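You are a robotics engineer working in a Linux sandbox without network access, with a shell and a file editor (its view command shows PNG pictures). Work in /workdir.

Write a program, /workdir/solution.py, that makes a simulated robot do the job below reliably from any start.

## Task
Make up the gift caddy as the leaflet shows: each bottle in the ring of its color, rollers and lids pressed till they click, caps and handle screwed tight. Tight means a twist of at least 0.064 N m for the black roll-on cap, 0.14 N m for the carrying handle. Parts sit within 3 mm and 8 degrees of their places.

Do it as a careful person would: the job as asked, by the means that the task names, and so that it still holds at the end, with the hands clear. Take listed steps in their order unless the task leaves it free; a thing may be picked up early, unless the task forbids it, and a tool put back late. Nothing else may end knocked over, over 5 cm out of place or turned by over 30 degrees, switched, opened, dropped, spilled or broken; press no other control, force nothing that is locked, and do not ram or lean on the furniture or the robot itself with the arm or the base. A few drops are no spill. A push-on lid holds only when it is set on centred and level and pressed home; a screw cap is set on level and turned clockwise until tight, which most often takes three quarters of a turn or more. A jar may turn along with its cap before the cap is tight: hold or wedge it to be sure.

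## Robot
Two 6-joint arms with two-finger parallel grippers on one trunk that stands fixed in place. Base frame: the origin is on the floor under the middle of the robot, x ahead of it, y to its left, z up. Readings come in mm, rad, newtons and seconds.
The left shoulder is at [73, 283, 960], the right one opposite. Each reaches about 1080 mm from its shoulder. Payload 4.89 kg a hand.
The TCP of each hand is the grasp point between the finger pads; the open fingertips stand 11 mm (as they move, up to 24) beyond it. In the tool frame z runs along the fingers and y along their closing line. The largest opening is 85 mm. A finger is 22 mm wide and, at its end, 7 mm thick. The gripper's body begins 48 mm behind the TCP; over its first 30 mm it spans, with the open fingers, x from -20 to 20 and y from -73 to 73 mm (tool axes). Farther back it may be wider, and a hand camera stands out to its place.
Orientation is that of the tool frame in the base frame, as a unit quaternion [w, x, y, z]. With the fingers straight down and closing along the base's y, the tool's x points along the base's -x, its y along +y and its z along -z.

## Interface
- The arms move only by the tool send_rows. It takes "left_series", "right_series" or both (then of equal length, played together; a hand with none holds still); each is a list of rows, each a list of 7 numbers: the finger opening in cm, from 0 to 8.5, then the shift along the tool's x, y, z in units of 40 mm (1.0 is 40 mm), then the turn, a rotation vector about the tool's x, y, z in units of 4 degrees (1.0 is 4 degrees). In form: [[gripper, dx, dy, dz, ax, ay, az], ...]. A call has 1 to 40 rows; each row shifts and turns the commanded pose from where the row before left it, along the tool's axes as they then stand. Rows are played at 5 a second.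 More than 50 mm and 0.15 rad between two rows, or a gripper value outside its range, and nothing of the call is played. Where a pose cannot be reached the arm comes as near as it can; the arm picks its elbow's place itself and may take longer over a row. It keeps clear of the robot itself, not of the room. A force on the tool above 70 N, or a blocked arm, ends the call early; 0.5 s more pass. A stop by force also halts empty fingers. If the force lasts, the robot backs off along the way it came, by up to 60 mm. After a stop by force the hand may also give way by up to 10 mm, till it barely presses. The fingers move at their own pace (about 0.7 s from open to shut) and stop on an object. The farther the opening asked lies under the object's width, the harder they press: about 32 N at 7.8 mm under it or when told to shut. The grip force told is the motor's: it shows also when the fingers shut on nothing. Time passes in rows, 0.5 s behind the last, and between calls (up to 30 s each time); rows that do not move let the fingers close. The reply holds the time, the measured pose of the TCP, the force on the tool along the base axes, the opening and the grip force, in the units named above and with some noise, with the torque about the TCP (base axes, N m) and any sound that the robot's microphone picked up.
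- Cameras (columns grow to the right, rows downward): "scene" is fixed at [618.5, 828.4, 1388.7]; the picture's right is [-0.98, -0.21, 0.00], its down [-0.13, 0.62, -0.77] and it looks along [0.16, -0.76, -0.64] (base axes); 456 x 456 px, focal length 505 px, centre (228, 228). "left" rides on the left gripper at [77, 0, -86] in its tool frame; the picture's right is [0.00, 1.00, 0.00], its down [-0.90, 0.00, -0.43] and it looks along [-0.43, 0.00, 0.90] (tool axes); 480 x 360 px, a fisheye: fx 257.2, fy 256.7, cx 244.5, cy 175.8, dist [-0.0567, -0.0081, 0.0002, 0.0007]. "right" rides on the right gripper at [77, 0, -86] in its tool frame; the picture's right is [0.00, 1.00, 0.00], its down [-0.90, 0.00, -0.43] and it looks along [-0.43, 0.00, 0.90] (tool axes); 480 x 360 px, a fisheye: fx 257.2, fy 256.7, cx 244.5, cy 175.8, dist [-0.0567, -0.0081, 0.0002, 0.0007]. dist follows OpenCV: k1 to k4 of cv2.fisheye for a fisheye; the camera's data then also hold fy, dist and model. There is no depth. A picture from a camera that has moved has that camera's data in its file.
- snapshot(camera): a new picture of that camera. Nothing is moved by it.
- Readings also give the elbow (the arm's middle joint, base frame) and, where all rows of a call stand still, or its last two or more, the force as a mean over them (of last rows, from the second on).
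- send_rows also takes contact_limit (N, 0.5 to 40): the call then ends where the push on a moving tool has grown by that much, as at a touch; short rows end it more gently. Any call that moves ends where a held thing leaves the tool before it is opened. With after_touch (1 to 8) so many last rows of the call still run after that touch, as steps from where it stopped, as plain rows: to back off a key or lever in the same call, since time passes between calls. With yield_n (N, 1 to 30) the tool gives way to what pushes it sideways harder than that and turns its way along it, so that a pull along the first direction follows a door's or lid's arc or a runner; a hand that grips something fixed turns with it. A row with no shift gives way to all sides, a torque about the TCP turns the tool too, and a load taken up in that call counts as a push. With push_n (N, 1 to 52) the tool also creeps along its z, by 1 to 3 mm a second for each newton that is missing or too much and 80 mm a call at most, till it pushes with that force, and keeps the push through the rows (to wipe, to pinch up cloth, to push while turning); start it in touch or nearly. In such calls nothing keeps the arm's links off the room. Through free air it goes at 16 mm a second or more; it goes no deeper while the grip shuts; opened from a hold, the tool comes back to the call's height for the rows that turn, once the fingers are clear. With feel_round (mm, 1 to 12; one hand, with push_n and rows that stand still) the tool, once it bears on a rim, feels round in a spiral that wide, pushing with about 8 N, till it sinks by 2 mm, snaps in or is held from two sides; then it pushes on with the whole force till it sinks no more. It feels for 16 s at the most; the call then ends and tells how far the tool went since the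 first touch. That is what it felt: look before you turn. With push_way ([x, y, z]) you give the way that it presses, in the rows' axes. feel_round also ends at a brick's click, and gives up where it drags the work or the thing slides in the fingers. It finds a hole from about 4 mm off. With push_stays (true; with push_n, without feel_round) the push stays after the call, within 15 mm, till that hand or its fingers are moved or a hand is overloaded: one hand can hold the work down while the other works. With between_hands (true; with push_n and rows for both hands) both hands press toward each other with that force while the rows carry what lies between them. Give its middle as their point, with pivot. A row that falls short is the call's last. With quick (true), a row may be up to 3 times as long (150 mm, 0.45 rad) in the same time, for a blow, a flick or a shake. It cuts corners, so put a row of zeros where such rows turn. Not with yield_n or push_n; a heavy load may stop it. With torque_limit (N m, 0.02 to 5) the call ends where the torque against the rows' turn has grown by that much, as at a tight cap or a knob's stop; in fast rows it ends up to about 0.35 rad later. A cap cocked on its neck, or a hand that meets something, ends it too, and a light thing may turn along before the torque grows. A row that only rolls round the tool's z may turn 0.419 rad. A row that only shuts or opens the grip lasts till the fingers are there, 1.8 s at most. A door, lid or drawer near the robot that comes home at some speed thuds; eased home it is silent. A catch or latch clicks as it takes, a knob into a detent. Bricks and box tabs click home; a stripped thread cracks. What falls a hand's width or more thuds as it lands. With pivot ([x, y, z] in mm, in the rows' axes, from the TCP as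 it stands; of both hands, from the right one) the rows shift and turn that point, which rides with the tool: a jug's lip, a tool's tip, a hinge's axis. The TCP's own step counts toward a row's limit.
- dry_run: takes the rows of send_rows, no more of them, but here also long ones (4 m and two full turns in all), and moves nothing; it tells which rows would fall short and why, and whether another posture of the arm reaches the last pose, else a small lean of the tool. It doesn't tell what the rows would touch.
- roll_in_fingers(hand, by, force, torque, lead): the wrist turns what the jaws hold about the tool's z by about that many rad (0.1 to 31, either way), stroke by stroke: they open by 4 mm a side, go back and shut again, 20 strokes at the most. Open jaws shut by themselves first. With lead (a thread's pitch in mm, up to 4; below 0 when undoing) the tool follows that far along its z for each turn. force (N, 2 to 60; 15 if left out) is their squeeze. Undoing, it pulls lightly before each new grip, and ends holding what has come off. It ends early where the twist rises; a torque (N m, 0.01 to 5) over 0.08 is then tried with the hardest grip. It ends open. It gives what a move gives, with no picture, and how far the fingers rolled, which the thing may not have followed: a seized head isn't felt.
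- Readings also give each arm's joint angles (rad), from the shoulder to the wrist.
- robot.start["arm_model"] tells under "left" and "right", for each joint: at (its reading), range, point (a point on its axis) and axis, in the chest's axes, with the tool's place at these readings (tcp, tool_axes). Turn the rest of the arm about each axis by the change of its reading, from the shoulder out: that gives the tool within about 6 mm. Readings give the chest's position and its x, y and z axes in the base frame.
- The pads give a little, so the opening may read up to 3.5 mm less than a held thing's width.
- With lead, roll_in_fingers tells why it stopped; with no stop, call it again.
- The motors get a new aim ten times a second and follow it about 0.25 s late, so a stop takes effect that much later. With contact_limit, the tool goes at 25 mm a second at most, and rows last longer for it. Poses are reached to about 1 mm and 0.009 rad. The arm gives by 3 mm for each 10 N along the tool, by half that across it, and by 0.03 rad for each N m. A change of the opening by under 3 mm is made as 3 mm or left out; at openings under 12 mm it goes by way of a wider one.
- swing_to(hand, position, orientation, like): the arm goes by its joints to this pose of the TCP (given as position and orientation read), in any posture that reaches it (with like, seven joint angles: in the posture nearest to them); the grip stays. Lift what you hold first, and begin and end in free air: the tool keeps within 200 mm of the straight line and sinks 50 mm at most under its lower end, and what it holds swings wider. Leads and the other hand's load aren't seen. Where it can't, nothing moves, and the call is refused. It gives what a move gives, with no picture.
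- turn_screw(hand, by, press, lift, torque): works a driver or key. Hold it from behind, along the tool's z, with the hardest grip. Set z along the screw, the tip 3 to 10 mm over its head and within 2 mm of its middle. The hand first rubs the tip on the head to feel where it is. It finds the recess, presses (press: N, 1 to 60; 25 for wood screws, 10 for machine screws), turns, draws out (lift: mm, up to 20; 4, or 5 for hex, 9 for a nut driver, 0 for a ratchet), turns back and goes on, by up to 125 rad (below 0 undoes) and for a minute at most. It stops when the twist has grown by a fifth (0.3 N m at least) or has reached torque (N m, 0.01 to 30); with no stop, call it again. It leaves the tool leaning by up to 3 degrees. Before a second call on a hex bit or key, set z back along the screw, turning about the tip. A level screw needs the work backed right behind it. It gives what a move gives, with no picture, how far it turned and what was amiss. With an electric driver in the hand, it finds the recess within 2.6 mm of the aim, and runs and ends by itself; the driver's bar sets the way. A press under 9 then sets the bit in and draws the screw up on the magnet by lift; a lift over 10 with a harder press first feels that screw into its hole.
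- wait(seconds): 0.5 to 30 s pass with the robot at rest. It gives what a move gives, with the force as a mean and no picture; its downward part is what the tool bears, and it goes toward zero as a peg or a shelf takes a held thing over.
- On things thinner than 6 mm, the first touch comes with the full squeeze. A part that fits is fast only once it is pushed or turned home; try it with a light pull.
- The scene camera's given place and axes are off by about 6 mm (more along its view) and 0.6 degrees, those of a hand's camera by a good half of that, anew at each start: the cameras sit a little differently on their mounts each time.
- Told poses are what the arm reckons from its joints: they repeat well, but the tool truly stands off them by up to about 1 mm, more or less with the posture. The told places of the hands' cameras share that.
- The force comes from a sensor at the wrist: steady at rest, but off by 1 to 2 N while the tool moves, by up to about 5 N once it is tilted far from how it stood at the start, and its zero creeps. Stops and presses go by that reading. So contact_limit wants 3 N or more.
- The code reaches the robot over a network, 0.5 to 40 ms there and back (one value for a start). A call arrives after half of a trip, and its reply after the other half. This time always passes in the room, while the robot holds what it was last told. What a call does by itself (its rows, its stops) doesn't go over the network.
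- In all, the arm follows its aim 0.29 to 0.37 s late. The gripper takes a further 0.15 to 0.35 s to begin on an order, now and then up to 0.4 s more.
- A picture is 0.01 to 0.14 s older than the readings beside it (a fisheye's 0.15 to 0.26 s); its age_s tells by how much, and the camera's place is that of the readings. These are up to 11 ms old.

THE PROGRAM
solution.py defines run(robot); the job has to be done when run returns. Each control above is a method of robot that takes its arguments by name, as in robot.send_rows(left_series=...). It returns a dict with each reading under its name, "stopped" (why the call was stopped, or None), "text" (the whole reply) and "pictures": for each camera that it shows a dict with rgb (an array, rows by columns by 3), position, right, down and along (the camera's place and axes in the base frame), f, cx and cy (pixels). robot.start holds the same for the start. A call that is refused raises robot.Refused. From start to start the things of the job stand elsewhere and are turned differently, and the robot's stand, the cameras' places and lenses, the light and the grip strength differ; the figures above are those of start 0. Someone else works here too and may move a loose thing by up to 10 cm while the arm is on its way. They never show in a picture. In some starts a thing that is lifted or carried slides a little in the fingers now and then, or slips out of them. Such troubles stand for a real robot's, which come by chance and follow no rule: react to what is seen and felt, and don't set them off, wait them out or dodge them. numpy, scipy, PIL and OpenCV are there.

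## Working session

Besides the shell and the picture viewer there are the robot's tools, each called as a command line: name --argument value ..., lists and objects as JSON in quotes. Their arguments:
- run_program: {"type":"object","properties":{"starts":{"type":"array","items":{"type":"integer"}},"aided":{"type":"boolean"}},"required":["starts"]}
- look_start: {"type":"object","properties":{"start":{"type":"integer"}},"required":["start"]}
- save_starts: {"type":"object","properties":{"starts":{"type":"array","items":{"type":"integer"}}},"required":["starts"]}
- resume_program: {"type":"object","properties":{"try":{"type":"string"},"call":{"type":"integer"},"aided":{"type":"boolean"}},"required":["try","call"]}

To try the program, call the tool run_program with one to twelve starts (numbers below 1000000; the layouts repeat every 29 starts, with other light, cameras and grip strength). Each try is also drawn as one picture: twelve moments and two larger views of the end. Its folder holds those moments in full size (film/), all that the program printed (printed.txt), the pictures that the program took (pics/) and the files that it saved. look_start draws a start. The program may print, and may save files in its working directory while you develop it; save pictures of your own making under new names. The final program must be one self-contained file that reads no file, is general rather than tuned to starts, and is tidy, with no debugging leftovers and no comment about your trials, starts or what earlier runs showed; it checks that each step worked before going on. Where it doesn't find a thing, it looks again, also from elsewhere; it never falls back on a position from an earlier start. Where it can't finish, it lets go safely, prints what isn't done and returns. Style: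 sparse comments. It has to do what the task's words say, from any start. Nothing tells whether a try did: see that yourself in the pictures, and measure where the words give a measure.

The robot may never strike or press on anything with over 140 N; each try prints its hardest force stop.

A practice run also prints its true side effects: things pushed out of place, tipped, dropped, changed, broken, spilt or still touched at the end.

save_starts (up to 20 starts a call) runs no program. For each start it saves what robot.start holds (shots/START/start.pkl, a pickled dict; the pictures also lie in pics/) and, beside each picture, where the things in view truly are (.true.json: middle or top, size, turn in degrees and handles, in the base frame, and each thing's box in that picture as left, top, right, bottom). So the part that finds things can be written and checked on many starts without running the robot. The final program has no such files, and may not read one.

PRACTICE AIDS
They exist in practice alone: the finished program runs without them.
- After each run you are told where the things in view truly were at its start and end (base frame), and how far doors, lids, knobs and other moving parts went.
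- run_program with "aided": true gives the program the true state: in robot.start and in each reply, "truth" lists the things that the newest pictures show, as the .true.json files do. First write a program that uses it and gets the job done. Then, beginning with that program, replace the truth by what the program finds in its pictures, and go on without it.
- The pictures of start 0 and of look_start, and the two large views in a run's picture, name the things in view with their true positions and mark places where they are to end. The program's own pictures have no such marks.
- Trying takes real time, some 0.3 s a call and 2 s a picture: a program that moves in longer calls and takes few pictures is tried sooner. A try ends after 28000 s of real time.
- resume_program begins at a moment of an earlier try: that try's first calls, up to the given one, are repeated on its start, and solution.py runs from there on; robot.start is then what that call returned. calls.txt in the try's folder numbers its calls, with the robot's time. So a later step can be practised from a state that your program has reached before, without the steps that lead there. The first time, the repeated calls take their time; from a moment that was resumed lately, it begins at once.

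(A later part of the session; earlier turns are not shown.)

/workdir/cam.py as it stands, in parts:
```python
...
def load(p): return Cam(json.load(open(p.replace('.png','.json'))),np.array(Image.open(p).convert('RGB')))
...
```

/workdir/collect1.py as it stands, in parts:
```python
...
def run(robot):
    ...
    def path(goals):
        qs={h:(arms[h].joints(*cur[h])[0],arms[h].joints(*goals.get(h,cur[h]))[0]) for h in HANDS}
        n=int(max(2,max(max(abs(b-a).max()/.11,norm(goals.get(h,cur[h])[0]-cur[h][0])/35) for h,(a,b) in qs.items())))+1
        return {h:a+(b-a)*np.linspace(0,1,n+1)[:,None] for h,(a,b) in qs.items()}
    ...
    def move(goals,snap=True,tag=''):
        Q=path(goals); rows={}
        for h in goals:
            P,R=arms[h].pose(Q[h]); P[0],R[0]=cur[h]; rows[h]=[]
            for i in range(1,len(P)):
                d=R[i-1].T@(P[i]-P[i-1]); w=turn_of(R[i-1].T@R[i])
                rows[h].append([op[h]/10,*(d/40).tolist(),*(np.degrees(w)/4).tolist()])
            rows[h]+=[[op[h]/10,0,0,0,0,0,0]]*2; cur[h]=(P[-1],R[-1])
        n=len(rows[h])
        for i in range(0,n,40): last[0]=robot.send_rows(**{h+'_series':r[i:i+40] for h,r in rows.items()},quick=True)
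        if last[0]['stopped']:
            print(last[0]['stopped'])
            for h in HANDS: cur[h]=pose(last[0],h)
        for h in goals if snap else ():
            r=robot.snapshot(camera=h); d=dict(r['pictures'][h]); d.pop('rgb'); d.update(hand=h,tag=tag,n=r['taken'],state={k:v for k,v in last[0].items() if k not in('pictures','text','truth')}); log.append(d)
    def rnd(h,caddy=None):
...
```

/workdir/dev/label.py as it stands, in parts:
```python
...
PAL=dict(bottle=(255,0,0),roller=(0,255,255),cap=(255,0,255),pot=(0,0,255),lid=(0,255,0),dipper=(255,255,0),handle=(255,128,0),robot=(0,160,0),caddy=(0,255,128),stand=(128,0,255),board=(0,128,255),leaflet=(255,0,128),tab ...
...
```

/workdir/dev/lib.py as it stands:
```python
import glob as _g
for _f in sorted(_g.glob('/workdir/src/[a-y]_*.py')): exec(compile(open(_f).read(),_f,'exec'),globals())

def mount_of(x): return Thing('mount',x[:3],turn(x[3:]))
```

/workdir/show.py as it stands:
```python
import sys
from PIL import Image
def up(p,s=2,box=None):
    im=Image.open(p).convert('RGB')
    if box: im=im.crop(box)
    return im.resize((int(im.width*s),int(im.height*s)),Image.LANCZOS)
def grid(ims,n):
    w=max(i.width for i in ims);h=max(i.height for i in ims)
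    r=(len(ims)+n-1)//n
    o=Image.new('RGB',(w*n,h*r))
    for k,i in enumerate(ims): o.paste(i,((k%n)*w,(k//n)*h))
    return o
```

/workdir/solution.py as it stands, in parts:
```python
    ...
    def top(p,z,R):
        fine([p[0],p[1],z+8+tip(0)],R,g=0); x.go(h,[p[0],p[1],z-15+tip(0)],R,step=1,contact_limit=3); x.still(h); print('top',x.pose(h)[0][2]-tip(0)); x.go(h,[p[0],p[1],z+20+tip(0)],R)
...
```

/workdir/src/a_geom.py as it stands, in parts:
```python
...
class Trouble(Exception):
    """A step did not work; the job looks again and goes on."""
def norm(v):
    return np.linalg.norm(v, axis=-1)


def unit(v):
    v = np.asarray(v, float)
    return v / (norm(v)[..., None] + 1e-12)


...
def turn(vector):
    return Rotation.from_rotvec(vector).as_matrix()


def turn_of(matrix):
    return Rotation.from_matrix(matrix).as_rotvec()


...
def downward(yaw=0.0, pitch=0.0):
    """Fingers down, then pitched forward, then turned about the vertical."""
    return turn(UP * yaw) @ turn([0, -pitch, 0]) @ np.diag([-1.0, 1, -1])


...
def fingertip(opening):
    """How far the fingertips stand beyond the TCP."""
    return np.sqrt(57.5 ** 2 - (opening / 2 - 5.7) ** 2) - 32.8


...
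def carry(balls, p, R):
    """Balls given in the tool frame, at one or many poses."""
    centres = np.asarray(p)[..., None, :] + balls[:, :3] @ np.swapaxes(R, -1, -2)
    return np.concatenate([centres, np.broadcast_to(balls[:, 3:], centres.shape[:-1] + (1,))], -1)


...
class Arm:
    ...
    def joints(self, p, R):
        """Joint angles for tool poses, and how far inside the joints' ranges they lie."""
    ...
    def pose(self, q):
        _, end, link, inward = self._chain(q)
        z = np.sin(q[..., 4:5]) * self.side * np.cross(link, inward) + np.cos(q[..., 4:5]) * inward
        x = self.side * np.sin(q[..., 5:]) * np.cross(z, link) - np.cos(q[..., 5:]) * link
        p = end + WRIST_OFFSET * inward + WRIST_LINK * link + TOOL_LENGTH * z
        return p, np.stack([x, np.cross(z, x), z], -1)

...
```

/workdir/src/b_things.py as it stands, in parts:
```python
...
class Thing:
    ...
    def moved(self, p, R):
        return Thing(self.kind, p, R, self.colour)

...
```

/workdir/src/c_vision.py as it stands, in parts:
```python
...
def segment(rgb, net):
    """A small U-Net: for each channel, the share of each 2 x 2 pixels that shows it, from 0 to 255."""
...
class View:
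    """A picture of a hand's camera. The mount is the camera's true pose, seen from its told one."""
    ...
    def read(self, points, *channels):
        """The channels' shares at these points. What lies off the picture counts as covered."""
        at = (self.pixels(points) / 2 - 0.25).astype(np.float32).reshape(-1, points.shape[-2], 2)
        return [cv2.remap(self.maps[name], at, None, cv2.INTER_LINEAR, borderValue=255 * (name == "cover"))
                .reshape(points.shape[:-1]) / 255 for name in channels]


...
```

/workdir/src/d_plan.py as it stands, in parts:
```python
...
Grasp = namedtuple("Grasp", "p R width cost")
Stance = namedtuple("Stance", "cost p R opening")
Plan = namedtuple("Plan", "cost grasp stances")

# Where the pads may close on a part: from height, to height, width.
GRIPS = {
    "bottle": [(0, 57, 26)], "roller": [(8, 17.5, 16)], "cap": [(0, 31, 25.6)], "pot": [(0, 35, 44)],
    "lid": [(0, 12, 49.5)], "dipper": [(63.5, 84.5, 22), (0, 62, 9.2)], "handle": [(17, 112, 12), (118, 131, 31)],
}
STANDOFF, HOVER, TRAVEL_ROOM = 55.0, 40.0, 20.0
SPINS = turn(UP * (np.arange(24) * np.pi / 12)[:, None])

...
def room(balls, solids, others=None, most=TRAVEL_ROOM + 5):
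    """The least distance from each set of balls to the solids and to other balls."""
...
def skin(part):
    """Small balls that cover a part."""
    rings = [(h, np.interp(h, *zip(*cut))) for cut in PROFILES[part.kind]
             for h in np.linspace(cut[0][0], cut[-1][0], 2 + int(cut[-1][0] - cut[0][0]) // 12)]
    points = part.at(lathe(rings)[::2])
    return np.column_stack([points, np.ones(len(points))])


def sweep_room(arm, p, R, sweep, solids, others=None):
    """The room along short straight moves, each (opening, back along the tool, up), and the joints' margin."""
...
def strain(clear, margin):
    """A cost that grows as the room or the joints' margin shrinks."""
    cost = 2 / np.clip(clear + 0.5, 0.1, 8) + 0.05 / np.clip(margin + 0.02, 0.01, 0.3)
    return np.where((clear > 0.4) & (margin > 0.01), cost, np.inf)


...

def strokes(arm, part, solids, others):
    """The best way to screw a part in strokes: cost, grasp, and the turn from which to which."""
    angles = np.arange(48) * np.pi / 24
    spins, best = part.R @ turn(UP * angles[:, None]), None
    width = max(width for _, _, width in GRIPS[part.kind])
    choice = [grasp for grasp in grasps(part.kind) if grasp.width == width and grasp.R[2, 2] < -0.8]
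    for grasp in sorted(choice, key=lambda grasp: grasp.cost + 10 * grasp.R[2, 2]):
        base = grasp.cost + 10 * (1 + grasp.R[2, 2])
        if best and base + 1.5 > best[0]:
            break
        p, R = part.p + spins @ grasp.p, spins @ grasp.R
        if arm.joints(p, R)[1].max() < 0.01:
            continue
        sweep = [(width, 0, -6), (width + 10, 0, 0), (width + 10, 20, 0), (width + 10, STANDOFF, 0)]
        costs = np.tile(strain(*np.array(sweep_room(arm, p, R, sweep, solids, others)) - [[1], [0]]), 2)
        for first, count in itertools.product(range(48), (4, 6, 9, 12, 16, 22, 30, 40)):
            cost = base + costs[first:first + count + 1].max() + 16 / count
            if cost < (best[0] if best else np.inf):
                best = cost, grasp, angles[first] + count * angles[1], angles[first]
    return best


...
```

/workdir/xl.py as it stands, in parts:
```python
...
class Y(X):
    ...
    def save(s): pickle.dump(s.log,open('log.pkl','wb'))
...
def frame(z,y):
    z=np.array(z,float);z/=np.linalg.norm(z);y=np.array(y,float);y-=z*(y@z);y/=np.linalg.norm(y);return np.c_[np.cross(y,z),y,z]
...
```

```bash
cd /workdir; for r in 018 019 020 021 022; do echo == $r; wc -l runs/${r}_start9/printed.txt; done; cut -c1-210 runs/020_start9/printed.txt | grep -v '^jgo' | head -60; cut -c1-210 runs/022_start9/printed.txt | grep -v '^jgo' | tail -50
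```

```text
== 018
35 runs/018_start9/printed.txt
== 019
79 runs/019_start9/printed.txt
== 020
23 runs/020_start9/printed.txt
== 021
42 runs/021_start9/printed.txt
== 022
26 runs/022_start9/printed.txt
[('balm pot', [958.0, -263.0, 757.0], [44.0, 44.0, 35.0], 0, [740.0, 775.0]), ('balm pot', [758.0, 37.0, 766.0], [44.0, 44.0, 35.0], 0, [749.0, 784.0]), ('balm pot', [689.0, 58.0, 766.0], [44.0, 44.0, 35.0], 0,
set [757.9  36.9 790.7] p[758.4, 36.7, 800.3] F[-0.6, -0.1, 1.1] T[0.0, -0.06, 0.0] w49.5 g35.3 stopped in row 23 (right hand): the force on the tool changed by as much as was asked; the commanded pose now  
[('balm pot', [958.0, -263.0, 757.0], [44.0, 44.0, 35.0], 0, [740.0, 775.0]), ('balm pot', [759.0, 37.0, 766.0], [44.0, 44.0, 35.0], 0, [749.0, 784.0]), ('balm pot', [689.0, 58.0, 766.0], [44.0, 44.0, 35.0], 0,
still {} p[758.4, 36.7, 800.3] F[-0.38, -0.02, 0.52] T[-0.03, -0.06, 0.0] w49.5 g35.0  
still {} p[758.4, 36.7, 800.3] F[-0.36, 0.0, 0.44] T[0.05, -0.03, 0.0] w49.5 g35.4  
still {} p[758.4, 36.7, 800.3] F[-0.36, -0.02, 0.42] T[-0.01, -0.07, 0.0] w49.5 g35.4  
[('balm pot', [958.0, -263.0, 757.0], [44.0, 44.0, 35.0], 0, [740.0, 775.0]), ('balm pot', [759.0, 37.0, 766.0], [44.0, 44.0, 35.0], 0, [749.0, 784.0]), ('balm pot', [689.0, 58.0, 766.0], [44.0, 44.0, 35.0], 0,
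grip 6.4 p[758.4, 36.7, 800.3] F[-0.35, -0.03, 0.21] T[0.02, -0.04, 0.01] w64.5 g0.1  {'heard': 'snap'}
[('balm pot', [958.0, -263.0, 757.0], [44.0, 44.0, 35.0], 0, [740.0, 775.0]), ('balm pot', [759.0, 37.0, 766.0], [44.0, 44.0, 35.0], 0, [749.0, 784.0]), ('balm pot', [689.0, 58.0, 766.0], [44.0, 44.0, 35.0], 0,
away [757.9  36.9 900. ] p[757.5, 36.3, 899.4] F[0.0, 0.2, -0.4] T[-0.04, 0.02, -0.01] w64.5 g0.0  
touch [757.9  36.9 804.4] p[757.8, 36.7, 812.2] F[0.2, -0.3, 0.8] T[0.02, 0.04, 0.02] w0.0 g33.4 stopped in row 10 (right hand): the force on the tool changed by as much as was asked; the commanded pose now  
still {} p[757.8, 36.7, 812.2] F[-0.08, -0.14, 0.52] T[0.0, 0.01, 0.02] w0.0 g33.0  
top 787.7932687527071
still {'push_n': 10} p[758.0, 36.9, 811.9] F[-1.77, -1.1, 9.27] T[-0.02, 0.01, 0.02] w0.0 g32.9  
still {'push_n': 20} p[758.2, 37.2, 811.7] F[-2.59, -1.57, 18.66] T[-0.02, 0.08, 0.01] w0.0 g33.0  
still {'push_n': 30} p[758.7, 37.7, 811.7] F[-5.2, -1.55, 29.06] T[-0.01, 0.2, 0.01] w0.0 g32.8  
[('balm pot', [958.0, -263.0, 757.0], [44.0, 44.0, 35.0], 0, [740.0, 775.0]), ('balm pot', [760.0, 38.0, 766.0], [44.0, 44.0, 35.0], 0, [749.0, 784.0]), ('balm pot', [689.0, 58.0, 766.0], [44.0, 44.0, 35.0], 0,
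touch [757.9  36.9 804.4] p[758.4, 37.8, 812.3] F[-0.3, 0.3, 2.0] T[0.02, 0.03, 0.01] w0.0 g33.2 stopped in row 5 (right hand): the force on the tool changed by as much as was asked; the commanded pose now l 
still {} p[757.8, 37.1, 812.3] F[0.34, 0.2, 2.35] T[0.04, -0.06, 0.01] w0.0 g32.6  
top 787.8932687527071
grip 4.2 p[757.9, 35.9, 799.8] F[-0.11, -0.25, 0.27] T[0.04, -0.04, 0.01] w49.5 g42.1  
lift [757.9  36.9 808.4] p[757.6, 35.8, 807.0] F[-0.01, -0.06, -0.8] T[-0.01, 0.0, 0.0] w49.5 g42.5  
[('balm pot', [958.0, -263.0, 757.0], [44.0, 44.0, 35.0], 0, [740.0, 775.0]), ('balm pot', [759.0, 36.0, 774.0], [44.0, 44.0, 35.0], 1, [756.0, 792.0]), ('balm pot', [689.0, 58.0, 766.0], [44.0, 44.0, 35.0], 0,
grip 5 p[744.9, -6.3, 881.8] F[-0.36, -0.34, 0.13] T[0.06, -0.03, 0.02] w50.5 g0.0  
 [745.2  -6.3 909.4] p[745.8, -5.9, 913.4] F[-0.3, -0.2, 0.7] T[0.03, -0.03, 0.02] w0.0 g30.0 stopped in row 21 (right hand): the force on the tool changed by as much as was asked; the commanded pose now  
still {} p[745.8, -5.9, 913.5] F[-0.39, -0.18, 0.48] T[0.03, -0.04, 0.02] w0.0 g30.7  
top 889.0932687527071
grip 2.3 p[745.2, -6.5, 897.1] F[0.16, -0.36, 0.23] T[-0.02, 0.02, 0.04] w31.2 g42.3  
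0 0 p[744.9, -6.7, 896.9] F[-0.13, -0.41, -0.05] T[0.02, 0.06, 0.0] w31.2 g42.0  
0 1 p[744.5, -6.6, 897.0] F[-1.01, -0.46, -0.03] T[0.09, 0.0, 0.01] w31.2 g42.0  
0 2 p[744.5, -6.2, 896.7] F[-1.15, 1.39, 2.47] T[0.07, 0.0, 0.04] w31.2 g42.3  
0 3 p[745.2, -5.7, 896.4] F[-0.21, 0.8, 2.38] T[0.03, -0.05, 0.04] w31.2 g42.1  
grip 4.5 p[745.0, -6.4, 895.7] F[0.0, 0.13, 0.61] T[0.1, 0.02, 0.01] w44.8 g0.1  
grip 2.3 p[744.6, -5.8, 897.9] F[-0.08, 0.04, -0.28] T[0.0, -0.02, 0.0] w30.8 g42.6  
1 0 p[744.6, -5.7, 897.7] F[-0.16, -0.36, 2.38] T[0.17, 0.09, 0.01] w30.8 g42.2  
1 1 p[744.7, -5.8, 897.5] F[0.12, -0.72, 2.66] T[0.3, 0.07, 0.03] w30.8 g42.0  
1 2 p[744.7, -6.0, 897.0] F[0.01, -0.54, 3.02] T[0.21, -0.06, 0.04] w30.8 g42.2  
1 3 p[744.6, -6.2, 896.8] F[-0.04, 0.14, 3.1] T[0.07, -0.09, 0.03] w30.8 g42.0  
grip 4.5 p[744.6, -6.3, 895.9] F[-0.08, -0.19, 0.86] T[0.04, 0.0, 0.01] w45.2 g0.1  
grip 2.3 p[744.6, -6.0, 897.2] F[0.11, -0.34, 0.05] T[0.03, 0.0, 0.0] w30.8 g41.6  
2 0 p[744.7, -6.0, 897.0] F[-0.12, -0.03, -0.07] T[0.06, -0.03, -0.02] w30.8 g41.9  
2 1 p[744.8, -6.0, 896.8] F[0.03, -0.27, 0.26] T[0.03, -0.01, 0.0] w30.8 g42.7  
2 2 p[744.8, -6.1, 896.8] F[-0.4, 0.6, 0.1] T[0.0, -0.03, -0.21] w30.8 g41.8 stopped in row 4 (right hand): the torque grew by the amount asked; the commanded pose is now the measured one 
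still {} p[744.8, -6.1, 896.8] F[-0.52, 0.61, 0.0] T[0.02, -0.01, -0.2] w30.8 g41.3  
grip 5 p[744.8, -6.3, 896.7] F[-0.14, -0.85, -0.36] T[0.08, -0.04, -0.01] w50.5 g0.0  
 [745.2  -6.3 909.4] p[745.6, -6.4, 910.9] F[-0.3, 0.0, 0.8] T[-0.01, -0.02, 0.01] w0.0 g33.0 stopped in row 23 (right hand): the force on the tool changed by as much as was asked; the commanded pose now  
still {} p[745.6, -6.4, 911.0] F[-0.14, -0.01, 0.48] T[0.01, 0.05, 0.01] w0.0 g31.3  
top 886.5932687527071
{'name': 'caddy block', 'centre': [745.0, -6.0, 752.0], 'size': [230.0, 156.0, 25.0], 'yaw': 154.0, 'tilt': 0, 'foot_top_z': [740.0, 765.0]}
```

```bash
cd /workdir; grep -v '^jgo\|^\[(' runs/019_start9/printed.txt | cut -c1-150 | tail -42; grep -h -o 'stopped in row.*' runs/02*_start9/printed.txt | cut -c1-260 | sort | uniq | head -5; grep -n "send_rows" runs/019_start9/calls.txt | tail -3 | cut -c1-200; cat solution.py
```

```text
foot 745.1691547316749
grip 6 p[819.0, 22.2, 787.5] F[-0.25, -0.69, 0.35] T[0.05, -0.04, -0.01] w60.0 g0.2  
grip 4.15 p[732.9, -352.0, 771.3] F[-0.49, 0.4, 2.04] T[0.04, 0.01, 0.0] w49.5 g41.5  
set [829.8  17.4 790.4] p[830.8, 16.2, 810.0] F[-0.5, -0.1, 0.7] T[0.02, -0.06, 0.0] w49.5 g41.8 stopped in row 8 (right hand): the force on the tool 
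still {} p[830.8, 16.2, 810.0] F[-0.23, -0.2, 0.28] T[0.03, -0.06, 0.01] w49.5 g41.7  
lid foot 786.5579720143135
still {'push_n': 10, 'feel_round': 4} p[838.7, 16.7, 804.1] F[0.6, -1.98, 7.76] T[0.0, -0.05, 0.0] w49.5 g41.5 stopped in row 5 (right hand): it sank 
.2]
right_position: [838.7, 16.7, 804.1]
right_orientation: [-0.004, 0.002, 1.0, -0.008]
right_force: [-0.3, 0.4, 1.0]
right_mean force: [0.6, -1.98, 7.76]
right_torque: [0.0, -0.05, 0.0]
right_gripper_width: 49.5
right_grasp_force: 41.5
right_joint angles: [0.363, 1.216, 0.0, 0.508, 1.712, 1.583, 0.367]
right_elbow: [430.0, -272.2, 1107.1]
right joints allow a turn about the tool's z of: [2.618, -3.316]
the right tool went since the first touch: [7.8, 0.0, -5.8]
chest position: [-0.2, -0.0, 959.9]
chest axes: [[1.0, 0.0, 0.0001], [0.0, 1.0, 0.0], [-0.0001, 0.0, 1.0]]
stopped in row 5 (right hand): it sank and bears again, or is held from two sides; the commanded pose is now the measured one
lid foot 780.6579720143135
grip 6.4 p[838.7, 16.7, 804.1] F[-0.18, 0.19, 0.3] T[-0.01, -0.02, 0.0] w64.5 g0.0  
away [829.8  17.4 900. ] p[829.5, 16.8, 899.5] F[-0.4, 0.0, -0.7] T[0.0, -0.05, -0.02] w64.5 g0.0  
touch [829.8  17.4 804.4] p[829.5, 16.7, 826.5] F[-0.2, -0.6, 1.3] T[0.08, 0.0, 0.02] w0.0 g33.0 stopped in row 5 (right hand): the force on the tool 
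still {} p[829.5, 16.8, 826.5] F[-0.26, -0.41, 0.88] T[0.07, -0.02, 0.02] w0.0 g32.6  
top 802.0932687527071
still {'push_n': 5} p[829.3, 17.2, 826.1] F[-0.84, -0.52, 4.28] T[0.03, 0.04, 0.02] w0.0 g32.7  
still {'push_n': 10} p[829.1, 17.7, 825.0] F[-3.58, -0.54, 8.99] T[0.1, 0.16, 0.01] w0.0 g32.3  
still {'push_n': 20} p[829.1, 17.5, 824.6] F[-4.22, -0.48, 18.48] T[0.07, 0.3, 0.01] w0.0 g33.4  
still {'push_n': 30} p[828.5, 18.2, 823.3] F[-7.72, -1.62, 28.71] T[0.04, 0.5, 0.0] w0.0 g32.8  
still {'push_n': 45} p[829.4, 17.6, 811.1] F[-10.21, -1.75, 34.96] T[0.07, -0.09, 0.01] w0.0 g32.7 stopped in row 5 (right hand): the force on the too
grip 1.4 p[892.7, -225.5, 839.0] F[-0.48, 0.04, 0.15] T[0.02, -0.06, 0.01] w22.0 g41.9  {'stops so far': '1, the hardest at 124 N'}
set [657.7  20.4 827.4] p[658.3, 20.7, 853.8] F[-0.5, -0.4, 1.0] T[0.06, -0.06, 0.01] w22.0 g41.6 stopped in row 6 (right hand): the force on the tool
still {} p[658.2, 20.7, 853.8] F[-0.35, -0.47, 0.53] T[0.06, -0.03, 0.01] w22.0 g42.1  {'stops so far': '1, the hardest at 124 N'}
dipper foot 763.3548246574438
grip 4 p[658.2, 20.7, 853.8] F[-0.32, -0.44, 0.51] T[0.06, -0.03, 0.01] w40.5 g0.0  {'stops so far': '1, the hardest at 124 N'}
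grip 2.2 p[891.2, -327.1, 900.0] F[-0.53, -0.18, 0.27] T[0.04, -0.08, 0.01] w31.2 g42.3  {'stops so far': '1, the hardest at 124 N'}
set [745.5  -7.4 888.9] p[745.5, -7.7, 907.0] F[-0.5, -0.3, 0.8] T[0.04, -0.05, 0.03] w31.2 g42.1 stopped in row 8 (right hand): the force on the tool
still {} p[745.6, -7.7, 907.0] F[-0.32, -0.33, 0.31] T[0.02, -0.02, 0.03] w31.2 g42.3  {'stops so far': '1, the hardest at 124 N'}
handle foot 767.067204369959
stopped in row 10 (right hand): the force on the tool changed by as much as was asked; the commanded pose now  
stopped in row 13 (right hand): the force on the tool changed by as much as was asked; the commanded pose now  
stopped in row 16 (right hand): the force on the tool changed by as much as was asked; the commanded pose now  
stopped in row 21 (right hand): the force on the tool changed by as much as was asked; the commanded pose now  
stopped in row 23 (right hand): the force on the tool changed by as much as was asked; the commanded pose now  
131:131 255.0 s send_rows
133:133 257.0 s send_rows
134:134 258.3 s send_rows
import sys; sys.path.insert(0,'/workdir')
from xl import *
C=(745.2,-6.3,164.3)
def run(robot):
    x=W(robot); h='right'; D=down(0)
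    def fine(p,R,**k):
        x.go(h,p,R,hold=1,**k); x.sync(h); x.go(h,p,R,hold=1); x.sync(h)
    def top(p,z,R):
        fine([p[0],p[1],z+8+tip(0)],R,g=0); x.go(h,[p[0],p[1],z-15+tip(0)],R,step=1,contact_limit=3); x.still(h); print('top',x.pose(h)[0][2]-tip(0)); x.go(h,[p[0],p[1],z+20+tip(0)],R)
    x.grip(h,5,2); p,R=x.pose(h); x.go(h,p+[0,0,60],R); x.go(h,p+[0,0,60],down(150),g=0); R=down(150)
    top(C,900,R)
    x.go('left',[620,300,1050],down(-60)); x.go('left',*aim([745,-7,790],170,-80,45,-5),hold=1); x.snap('left')
    x.go(h,[C[0],C[1],945],R,g=5)
    for k in range(6):
        fine([C[0],C[1],897],R,g=5); x.grip(h,2.3,2)
        for j in range(4):
            x.last=robot.send_rows(right_series=[[2.3,0,0,.28*1.25/6.28/40,0,0,4]]*4+[[2.3,0,0,0,0,0,0]]*2,torque_limit=.3); print(k,j,brief(x.last,h))
            if x.last['stopped']: break
        x.snap('left')
        if x.last['stopped']: break
        x.grip(h,4.5,2); x.last=robot.send_rows(right_series=[[4.5,0,0,0,0,0,-5.33]]*12); x.sync(h)
    x.still(h); x.grip(h,5,2); p,R=x.pose(h); x.sync(h); x.go(h,p+[0,0,60],R); top(C,900,R); x.snap('left'); print(x.log[-1]['truth'][0]); x.save()
```

```bash
cd /workdir/dev; export OPENBLAS_NUM_THREADS=1; cat >> label.py <<'E'
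def paint(rgb,maps,k=1):
    im=rgb.astype(np.float32)*.75
    for n in PARTS+('caddy','hollow'):
        m=cv2.resize(maps[n],(480,360),interpolation=cv2.INTER_LINEAR)>127
        cs,_=cv2.findContours(m.astype(np.uint8),cv2.RETR_LIST,cv2.CHAIN_APPROX_NONE)
        if n in PARTS: im[m]+=np.array(PAL[n])*.25
        cv2.drawContours(im,cs,-1,PAL[n],1)
    return np.clip(im,0,255).astype(np.uint8)
E
cat > /tmp/t.py <<'E'
import sys; sys.path.insert(0,'/workdir/dev')
from review import *
net=pickle.load(open('net2.pkl','rb'))
fs=[f for r in('012_start1','013_start1','014_start1','018_start9','019_start9','021_start9') for f in sorted(glob.glob(f'/workdir/runs/{r}/pics/*.png')) if 'scene' not in f and '000_' not in f]
print(len(fs)); fs=fs[::max(1,len(fs)//12)][:12]
grid([Image.fromarray(paint(a:=np.array(Image.open(f).convert('RGB')),segment(a,net))) for f in fs],4).save('/workdir/v/a.png')
E
python /tmp/t.py
```

```text
32
```

View /workdir/v/a.png

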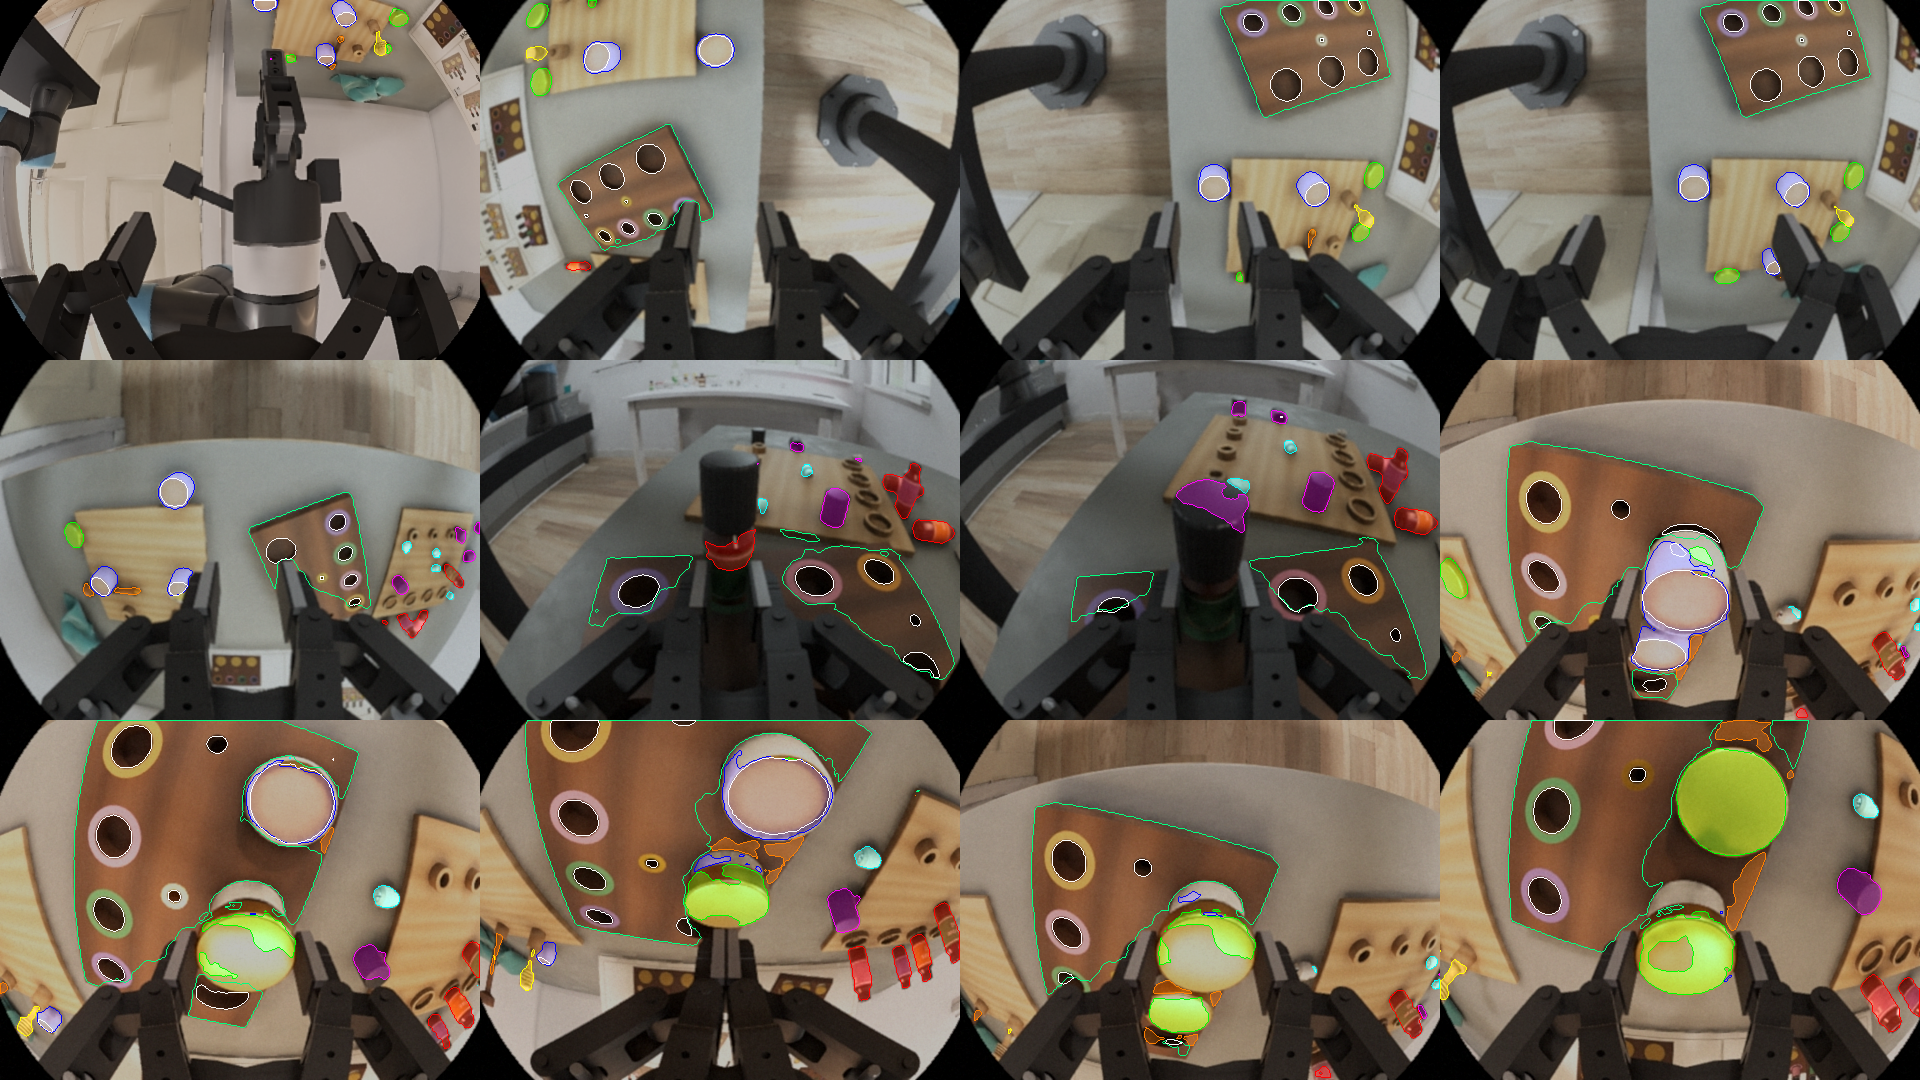

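```bash
cd /workdir; python - <<'E'
s=open('src/d_plan.py').read()
i=s.index('def strokes(')
s=s[:i]+'''def presses(kind):
    """Poses of the shut fingertips on the middle of a part's top."""
    found = []
    for lean in rad([0, 10, -10, 20, -20, 30, -30]):
        R = downward(0, lean)
        edge = -np.sign(R[2, 0]) * (kind == "lid" and lean != 0) * PAD_HALF_WIDTH
        found.append(Grasp(UP * LENGTH[kind] - R @ [edge, 0, fingertip(0)], R, 0, 3 * abs(lean)))
    return found


def strokes(arm, part, solids, others):
    """The best way to screw a part down in strokes, clockwise from the first angle to the last."""
    angles = -np.arange(48) * np.pi / 24
    spins, best = part.R @ turn(UP * angles[:, None]), None
    low, high, width = GRIPS[part.kind][-1]
    for lean in rad([0, 15, -15, 30, -30]):
        R = downward(0, lean)
        depth = min(high - low + 3, 20)
        grasp = Grasp(UP * (high - depth) - R[:, 2] * (fingertip(width) - 3 * abs(lean)), R, width, 4 * abs(lean))
        sweep = [(width, 0, -5), (width + STROKE_PLAY, 0, 0), (width + STROKE_PLAY, 0, HOVER)]
        clear, margin = sweep_room(arm, part.p + spins @ grasp.p, spins @ grasp.R, sweep, solids, others)
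        costs = np.tile(strain(clear - 2, margin - 0.02), 2)
        for first, count in itertools.product(range(48), (4, 6, 9, 12, 16, 22, 30, 40)):
            cost = grasp.cost + costs[first:first + count + 1].max() + 16 / count
            if cost < (best.cost if best else np.inf):
                best = Strokes(cost, grasp, angles[first], angles[first] + count * angles[1])
    return best


def lookouts(arm, target, distances):
    """Tool poses whose camera sees the target clear of the fingers, with their eyes and joints."""
    yaw, pitch, distance = np.array(list(itertools.product(
        np.arange(16) * np.pi / 8, rad(np.arange(-60, 76, 15)), distances))).T
    R = turn(UP * yaw[:, None]) @ turn([0, -1, 0] * pitch[:, None]) @ downward()
    lean = CAMERA_LEAN - rad(6)
    eye = target - R @ [-np.sin(lean), 0, np.cos(lean)] * distance[:, None]
    p = eye - R @ CAMERA_AT
    q, margin = arm.joints(p, R)
    able = margin > 0.06
    return p[able], R[able], eye[able], q[able]


def route(arm, start, goal, balls, solids, others):
    """Legs of joint angles from one pose to another. The balls are given in the tool frame."""
    def legs(*stops):
        return [np.linspace(a, b, 2 + int(max(abs(b - a).max() / 0.04, norm(arm.pose(a)[0] - arm.pose(b)[0]) / 12)))
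                for a, b in zip(stops, stops[1:])]

    def free(way, rising):
        q = np.vstack(way)
        p, R = arm.pose(q)
        margin, hand = arm.joints(p, R)[1], carry(balls, p, R)
        lowest = (hand[..., 2] - hand[..., 3]).min(1)
        floor = np.minimum(*(lowest[end] + 3 * rising * (norm((p - p[end])[:, :2]) - 15) - 3 for end in (0, -1)))
        if margin.min() < min(0, margin[0], margin[-1]) - 1e-6 or (lowest < np.minimum(floor, CRUISE)).any():
            return False
        clear = np.minimum(room(hand, solids, others), room(arm.balls(q), solids, others))
        need = np.minimum(*(clear[end] + rising * norm(p - p[end]) - 1 for end in (0, -1)))
        return (clear >= np.minimum(need, TRAVEL_ROOM)).all()

    def raised(p, R, height):
        places = p + UP * height + unit((arm.base - p) * [1, 1, 0]) * np.arange(0, 120, 10)[:, None]
        q, margin = arm.joints(places, np.tile(R, (len(places), 1, 1)))
        return q[(margin > 0.02).argmax()]

    first, last = arm.joints(*start)[0], arm.joints(*goal)[0]
    tries = [()]
    for height in (0, 30, 60, 100, 150, 210):
        level = max(start[0][2], goal[0][2]) + height
        a, b = raised(*start, level - start[0][2]), raised(*goal, level - goal[0][2])
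        tries += [(a,), (b,), (a, b)]
    random = np.random.default_rng(0)
    for _ in range(40):
        a, b = raised(*start, random.uniform(0, 150)), raised(*goal, random.uniform(0, 150))
        tries.append((a, a + (b - a) * random.random(6) + random.normal(0, 0.2, 6) - [0, 0.25, -0.3, 0, 0, 0], b))
    for rising, vias in itertools.product((0.25, 0), tries):
        way = legs(first, *vias, last)
        if free(way, rising):
            return [leg for leg in way if abs(leg[0] - leg[-1]).max() > 1e-4]
    return None
'''
s=s.replace('''Plan = namedtuple("Plan", "cost grasp stances")
''','''Plan = namedtuple("Plan", "cost grasp stances")
Strokes = namedtuple("Strokes", "cost grasp first last")
''')
s=s.replace('''STANDOFF, HOVER, TRAVEL_ROOM = 55.0, 40.0, 20.0
''','''STANDOFF, HOVER, TRAVEL_ROOM, STROKE_PLAY = 55.0, 40.0, 20.0, 10.0
CRUISE = TABLE + 105
''')
open('src/d_plan.py','w').write(s)
E
cat > src/e_robot.py <<'E'
# ---------------------------------------------------------------- the hands

ROW_SHIFT, ROW_TURN, SQUEEZE = 45.0, 0.14, 8.0


class Link:
    """The robot, with its latest readings and a count of the clicks that it has heard."""

    def __init__(self, robot):
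        self.robot, self.readings, self.clicks = robot, dict(robot.start), 0

    def call(self, control, **arguments):
        try:
            reply = getattr(self.robot, control)(**arguments)
        except self.robot.Refused as refusal:
            raise Trouble(f"a call was refused: {refusal}") from None
        self.readings.update(reply)
        self.clicks += any(sound in str(reply.get("heard")) for sound in ("snap", "click"))
        return reply


class Hand:
    """An arm with its gripper and camera. p and R are the pose last asked for; the load is in the tool's frame."""

    def __init__(self, link, name, net):
        self.link, self.name, self.net = link, name, net
        self.arm = Arm(link.robot.start, name)
        self.mount = Thing("mount", np.zeros(3), np.eye(3))
        self.opening, self.load, self.busy = min(self.width, 85.0), None, False
        self.sync()

    def reading(self, name):
        return np.array(self.link.readings[f"{self.name}_{name}"], float)

    @property
    def width(self):
        return float(np.clip(self.reading("gripper_width"), 0, 86))

    def measured(self):
        return self.reading("position"), Rotation.from_quat(self.reading("orientation")[[1, 2, 3, 0]]).as_matrix()

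    def sync(self):
        self.p, self.R = self.measured()

    def holds(self):
        return self.reading("grasp_force") > 8 and self.width > self.opening + 3

    def carried(self):
        p, R = self.measured()
        return self.load.moved(p + R @ self.load.p, R @ self.load.R)

    def take(self, part):
        p, R = self.measured()
        self.load = part.moved((part.p - p) @ R, R.T @ part.R)

    def shape(self, opening=None):
        """Balls in the tool frame that cover the hand and its load, now and at another opening."""
        openings = {round(min(width, 85)) for width in (self.width, self.width if opening is None else opening)}
        return np.vstack([*map(hand_balls, openings), *([skin(self.load)] if self.load else [])])

    def body(self, *poses):
        """Balls that cover the arm, as it stands or at the given poses."""
        return np.vstack([balls for p, R in poses or [(self.p, self.R)]
                          for balls in (carry(self.shape(), p, R), self.arm.balls(self.arm.joints(p, R)[0]))])

    def play(self, poses, rest=0, **limits):
        """Goes through the poses, one a row, and rests for some rows. Tells whether a limit ended it."""
        poses = poses + [poses[-1]] * rest
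        for first in range(0, len(poses), 40):
            rows = []
            for p, R in poses[first:first + 40]:
                shift, twist = (p - self.p) @ self.R / 40, np.degrees(turn_of(self.R.T @ R)) / 4
                rows.append([round(float(value), 6) for value in (self.opening / 10, *shift, *twist)])
                self.p, self.R = p, R
            try:
                stopped = self.link.call("send_rows", **{self.name + "_series": rows}, **limits)["stopped"]
            except Trouble:
                self.sync()
                raise
            if stopped:
                self.sync()
            if self.load and not self.holds():
                raise Trouble(f"the {self.load.kind} slipped out of the fingers")
            if stopped and not limits:
                raise Trouble(stopped)
            if stopped:
                return True
        return False

    def move(self, p, R=None, step=ROW_SHIFT / 2, rest=0, **limits):
        twist = turn_of(self.R.T @ (self.R if R is None else R))
        count = int(max(norm(p - self.p) / step, norm(twist) / ROW_TURN)) + 1
        return self.play([(self.p + (p - self.p) * f, self.R @ turn(twist * f))
                          for f in np.arange(1, count + 1) / count], rest, **limits)

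    def settle(self, p, R=None):
        """Goes to a pose in free air and takes out what is left of the miss."""
        R = self.R if R is None else R
        for _ in range(2):
            self.move(p, R, rest=2)
            self.sync()
            if norm(self.p - p) < 0.25 and norm(turn_of(self.R.T @ R)) < 0.004:
                break

    def follow(self, legs):
        poses = [(self.p, self.R)]
        for leg in legs:
            p, R = self.arm.pose(leg)
            effort = np.maximum(norm(np.diff(p, axis=0)) / ROW_SHIFT,
                                norm(turn_of(np.swapaxes(R[:-1], 1, 2) @ R[1:])) / ROW_TURN)
            run = np.r_[0, np.cumsum(effort + 1e-9)]
            # The last row of each leg is a short one, so that the arm does not cut the corner.
            ease = min(0.3, run[-1] / 2)
            marks = np.r_[np.linspace(0, run[-1] - ease, 2 + int(run[-1] - ease))[1:], run[-1]]
            share = np.interp(marks, run, np.linspace(0, 1, len(run)))
            poses += zip(*self.arm.pose(leg[0] + (leg[-1] - leg[0]) * share[:, None]))
        self.play(poses[1:] or poses, rest=2)
        self.sync()

    def grip(self, opening):
        self.opening = float(np.clip(opening, 0, 85))
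        self.play([(self.p, self.R)], rest=2)

    def push(self):
        """The upward force on the tool. It is exact after rows of rest."""
        return self.reading("mean force")[2]

    def view(self, picture):
        return View(picture, self.mount, segment(np.asarray(picture["rgb"]), self.net))

    def look(self):
        return self.view(self.link.call("snapshot", camera=self.name)["pictures"][self.name])
E
python - <<'E'
import pickle
L=pickle.load(open('/workdir/runs/022_start9/log.pkl','rb')); print(L[0].keys()); print(L[0]['state'])
E
grep -c . runs/022_start9/calls.txt; head -5 runs/022_start9/calls.txt; ls runs/022_start9 runs/022_start9/pics | head -20
```

```text
dict_keys(['position', 'right', 'down', 'along', 'f', 'cx', 'cy', 'fy', 'dist', 'model', 'age_s', 'rgb', 'hand', 'tag', 'truth', 'state'])
{'stopped': None, 't': 136.4, 'left_position': [737.5, 32.1, 854.1], 'left_orientation': [0.293, 0.595, 0.708, -0.244], 'left_force': [-2.0, 2.2, 1.3], 'left_torque': [-0.19, -0.18, 0.11], 'left_gripper_width': 85.2, 'left_grasp_force': 0.0, 'left_joint angles': [0.131, 0.757, 0.0, 1.576, 2.625, 0.834, -1.155], 'left_elbow': [349.0, 375.1, 1268.9], 'right_position': [745.1, -6.4, 944.8], 'right_orientation': [-0.002, 0.966, -0.26, -0.001], 'right_force': [-0.2, -0.2, -0.2], 'right_torque': [0.04, -0.01, 0.02], 'right_gripper_width': 0.0, 'right_grasp_force': 30.8, 'right_joint angles': [0.374, 0.794, 0.0, 0.96, 1.754, 1.566, -2.243], 'right_elbow': [340.0, -303.0, 1258.2], "left joints allow a turn about the tool's z of": [1.92, -4.189], 'chest position': [0.1, 0.0, 960.0], 'chest axes': [[1.0, -0.0001, 0.0001], [0.0001, 1.0, 0.0], [-0.0001, 0.0, 1.0]]}
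107
1 1.2 s send_rows
2 4.3 s send_rows
3 6.2 s send_rows
4 9.3 s send_rows
5 10.5 s send_rows
runs/022_start9:
calls.txt
film
film.png
log.pkl
pics
printed.txt
solution.py

runs/022_start9/pics:
077_right.json
077_right.png
090_left.json
090_left.png
101_left.json
101_left.png
113_left.json
113_left.png
123_left.json
123_left.png
```

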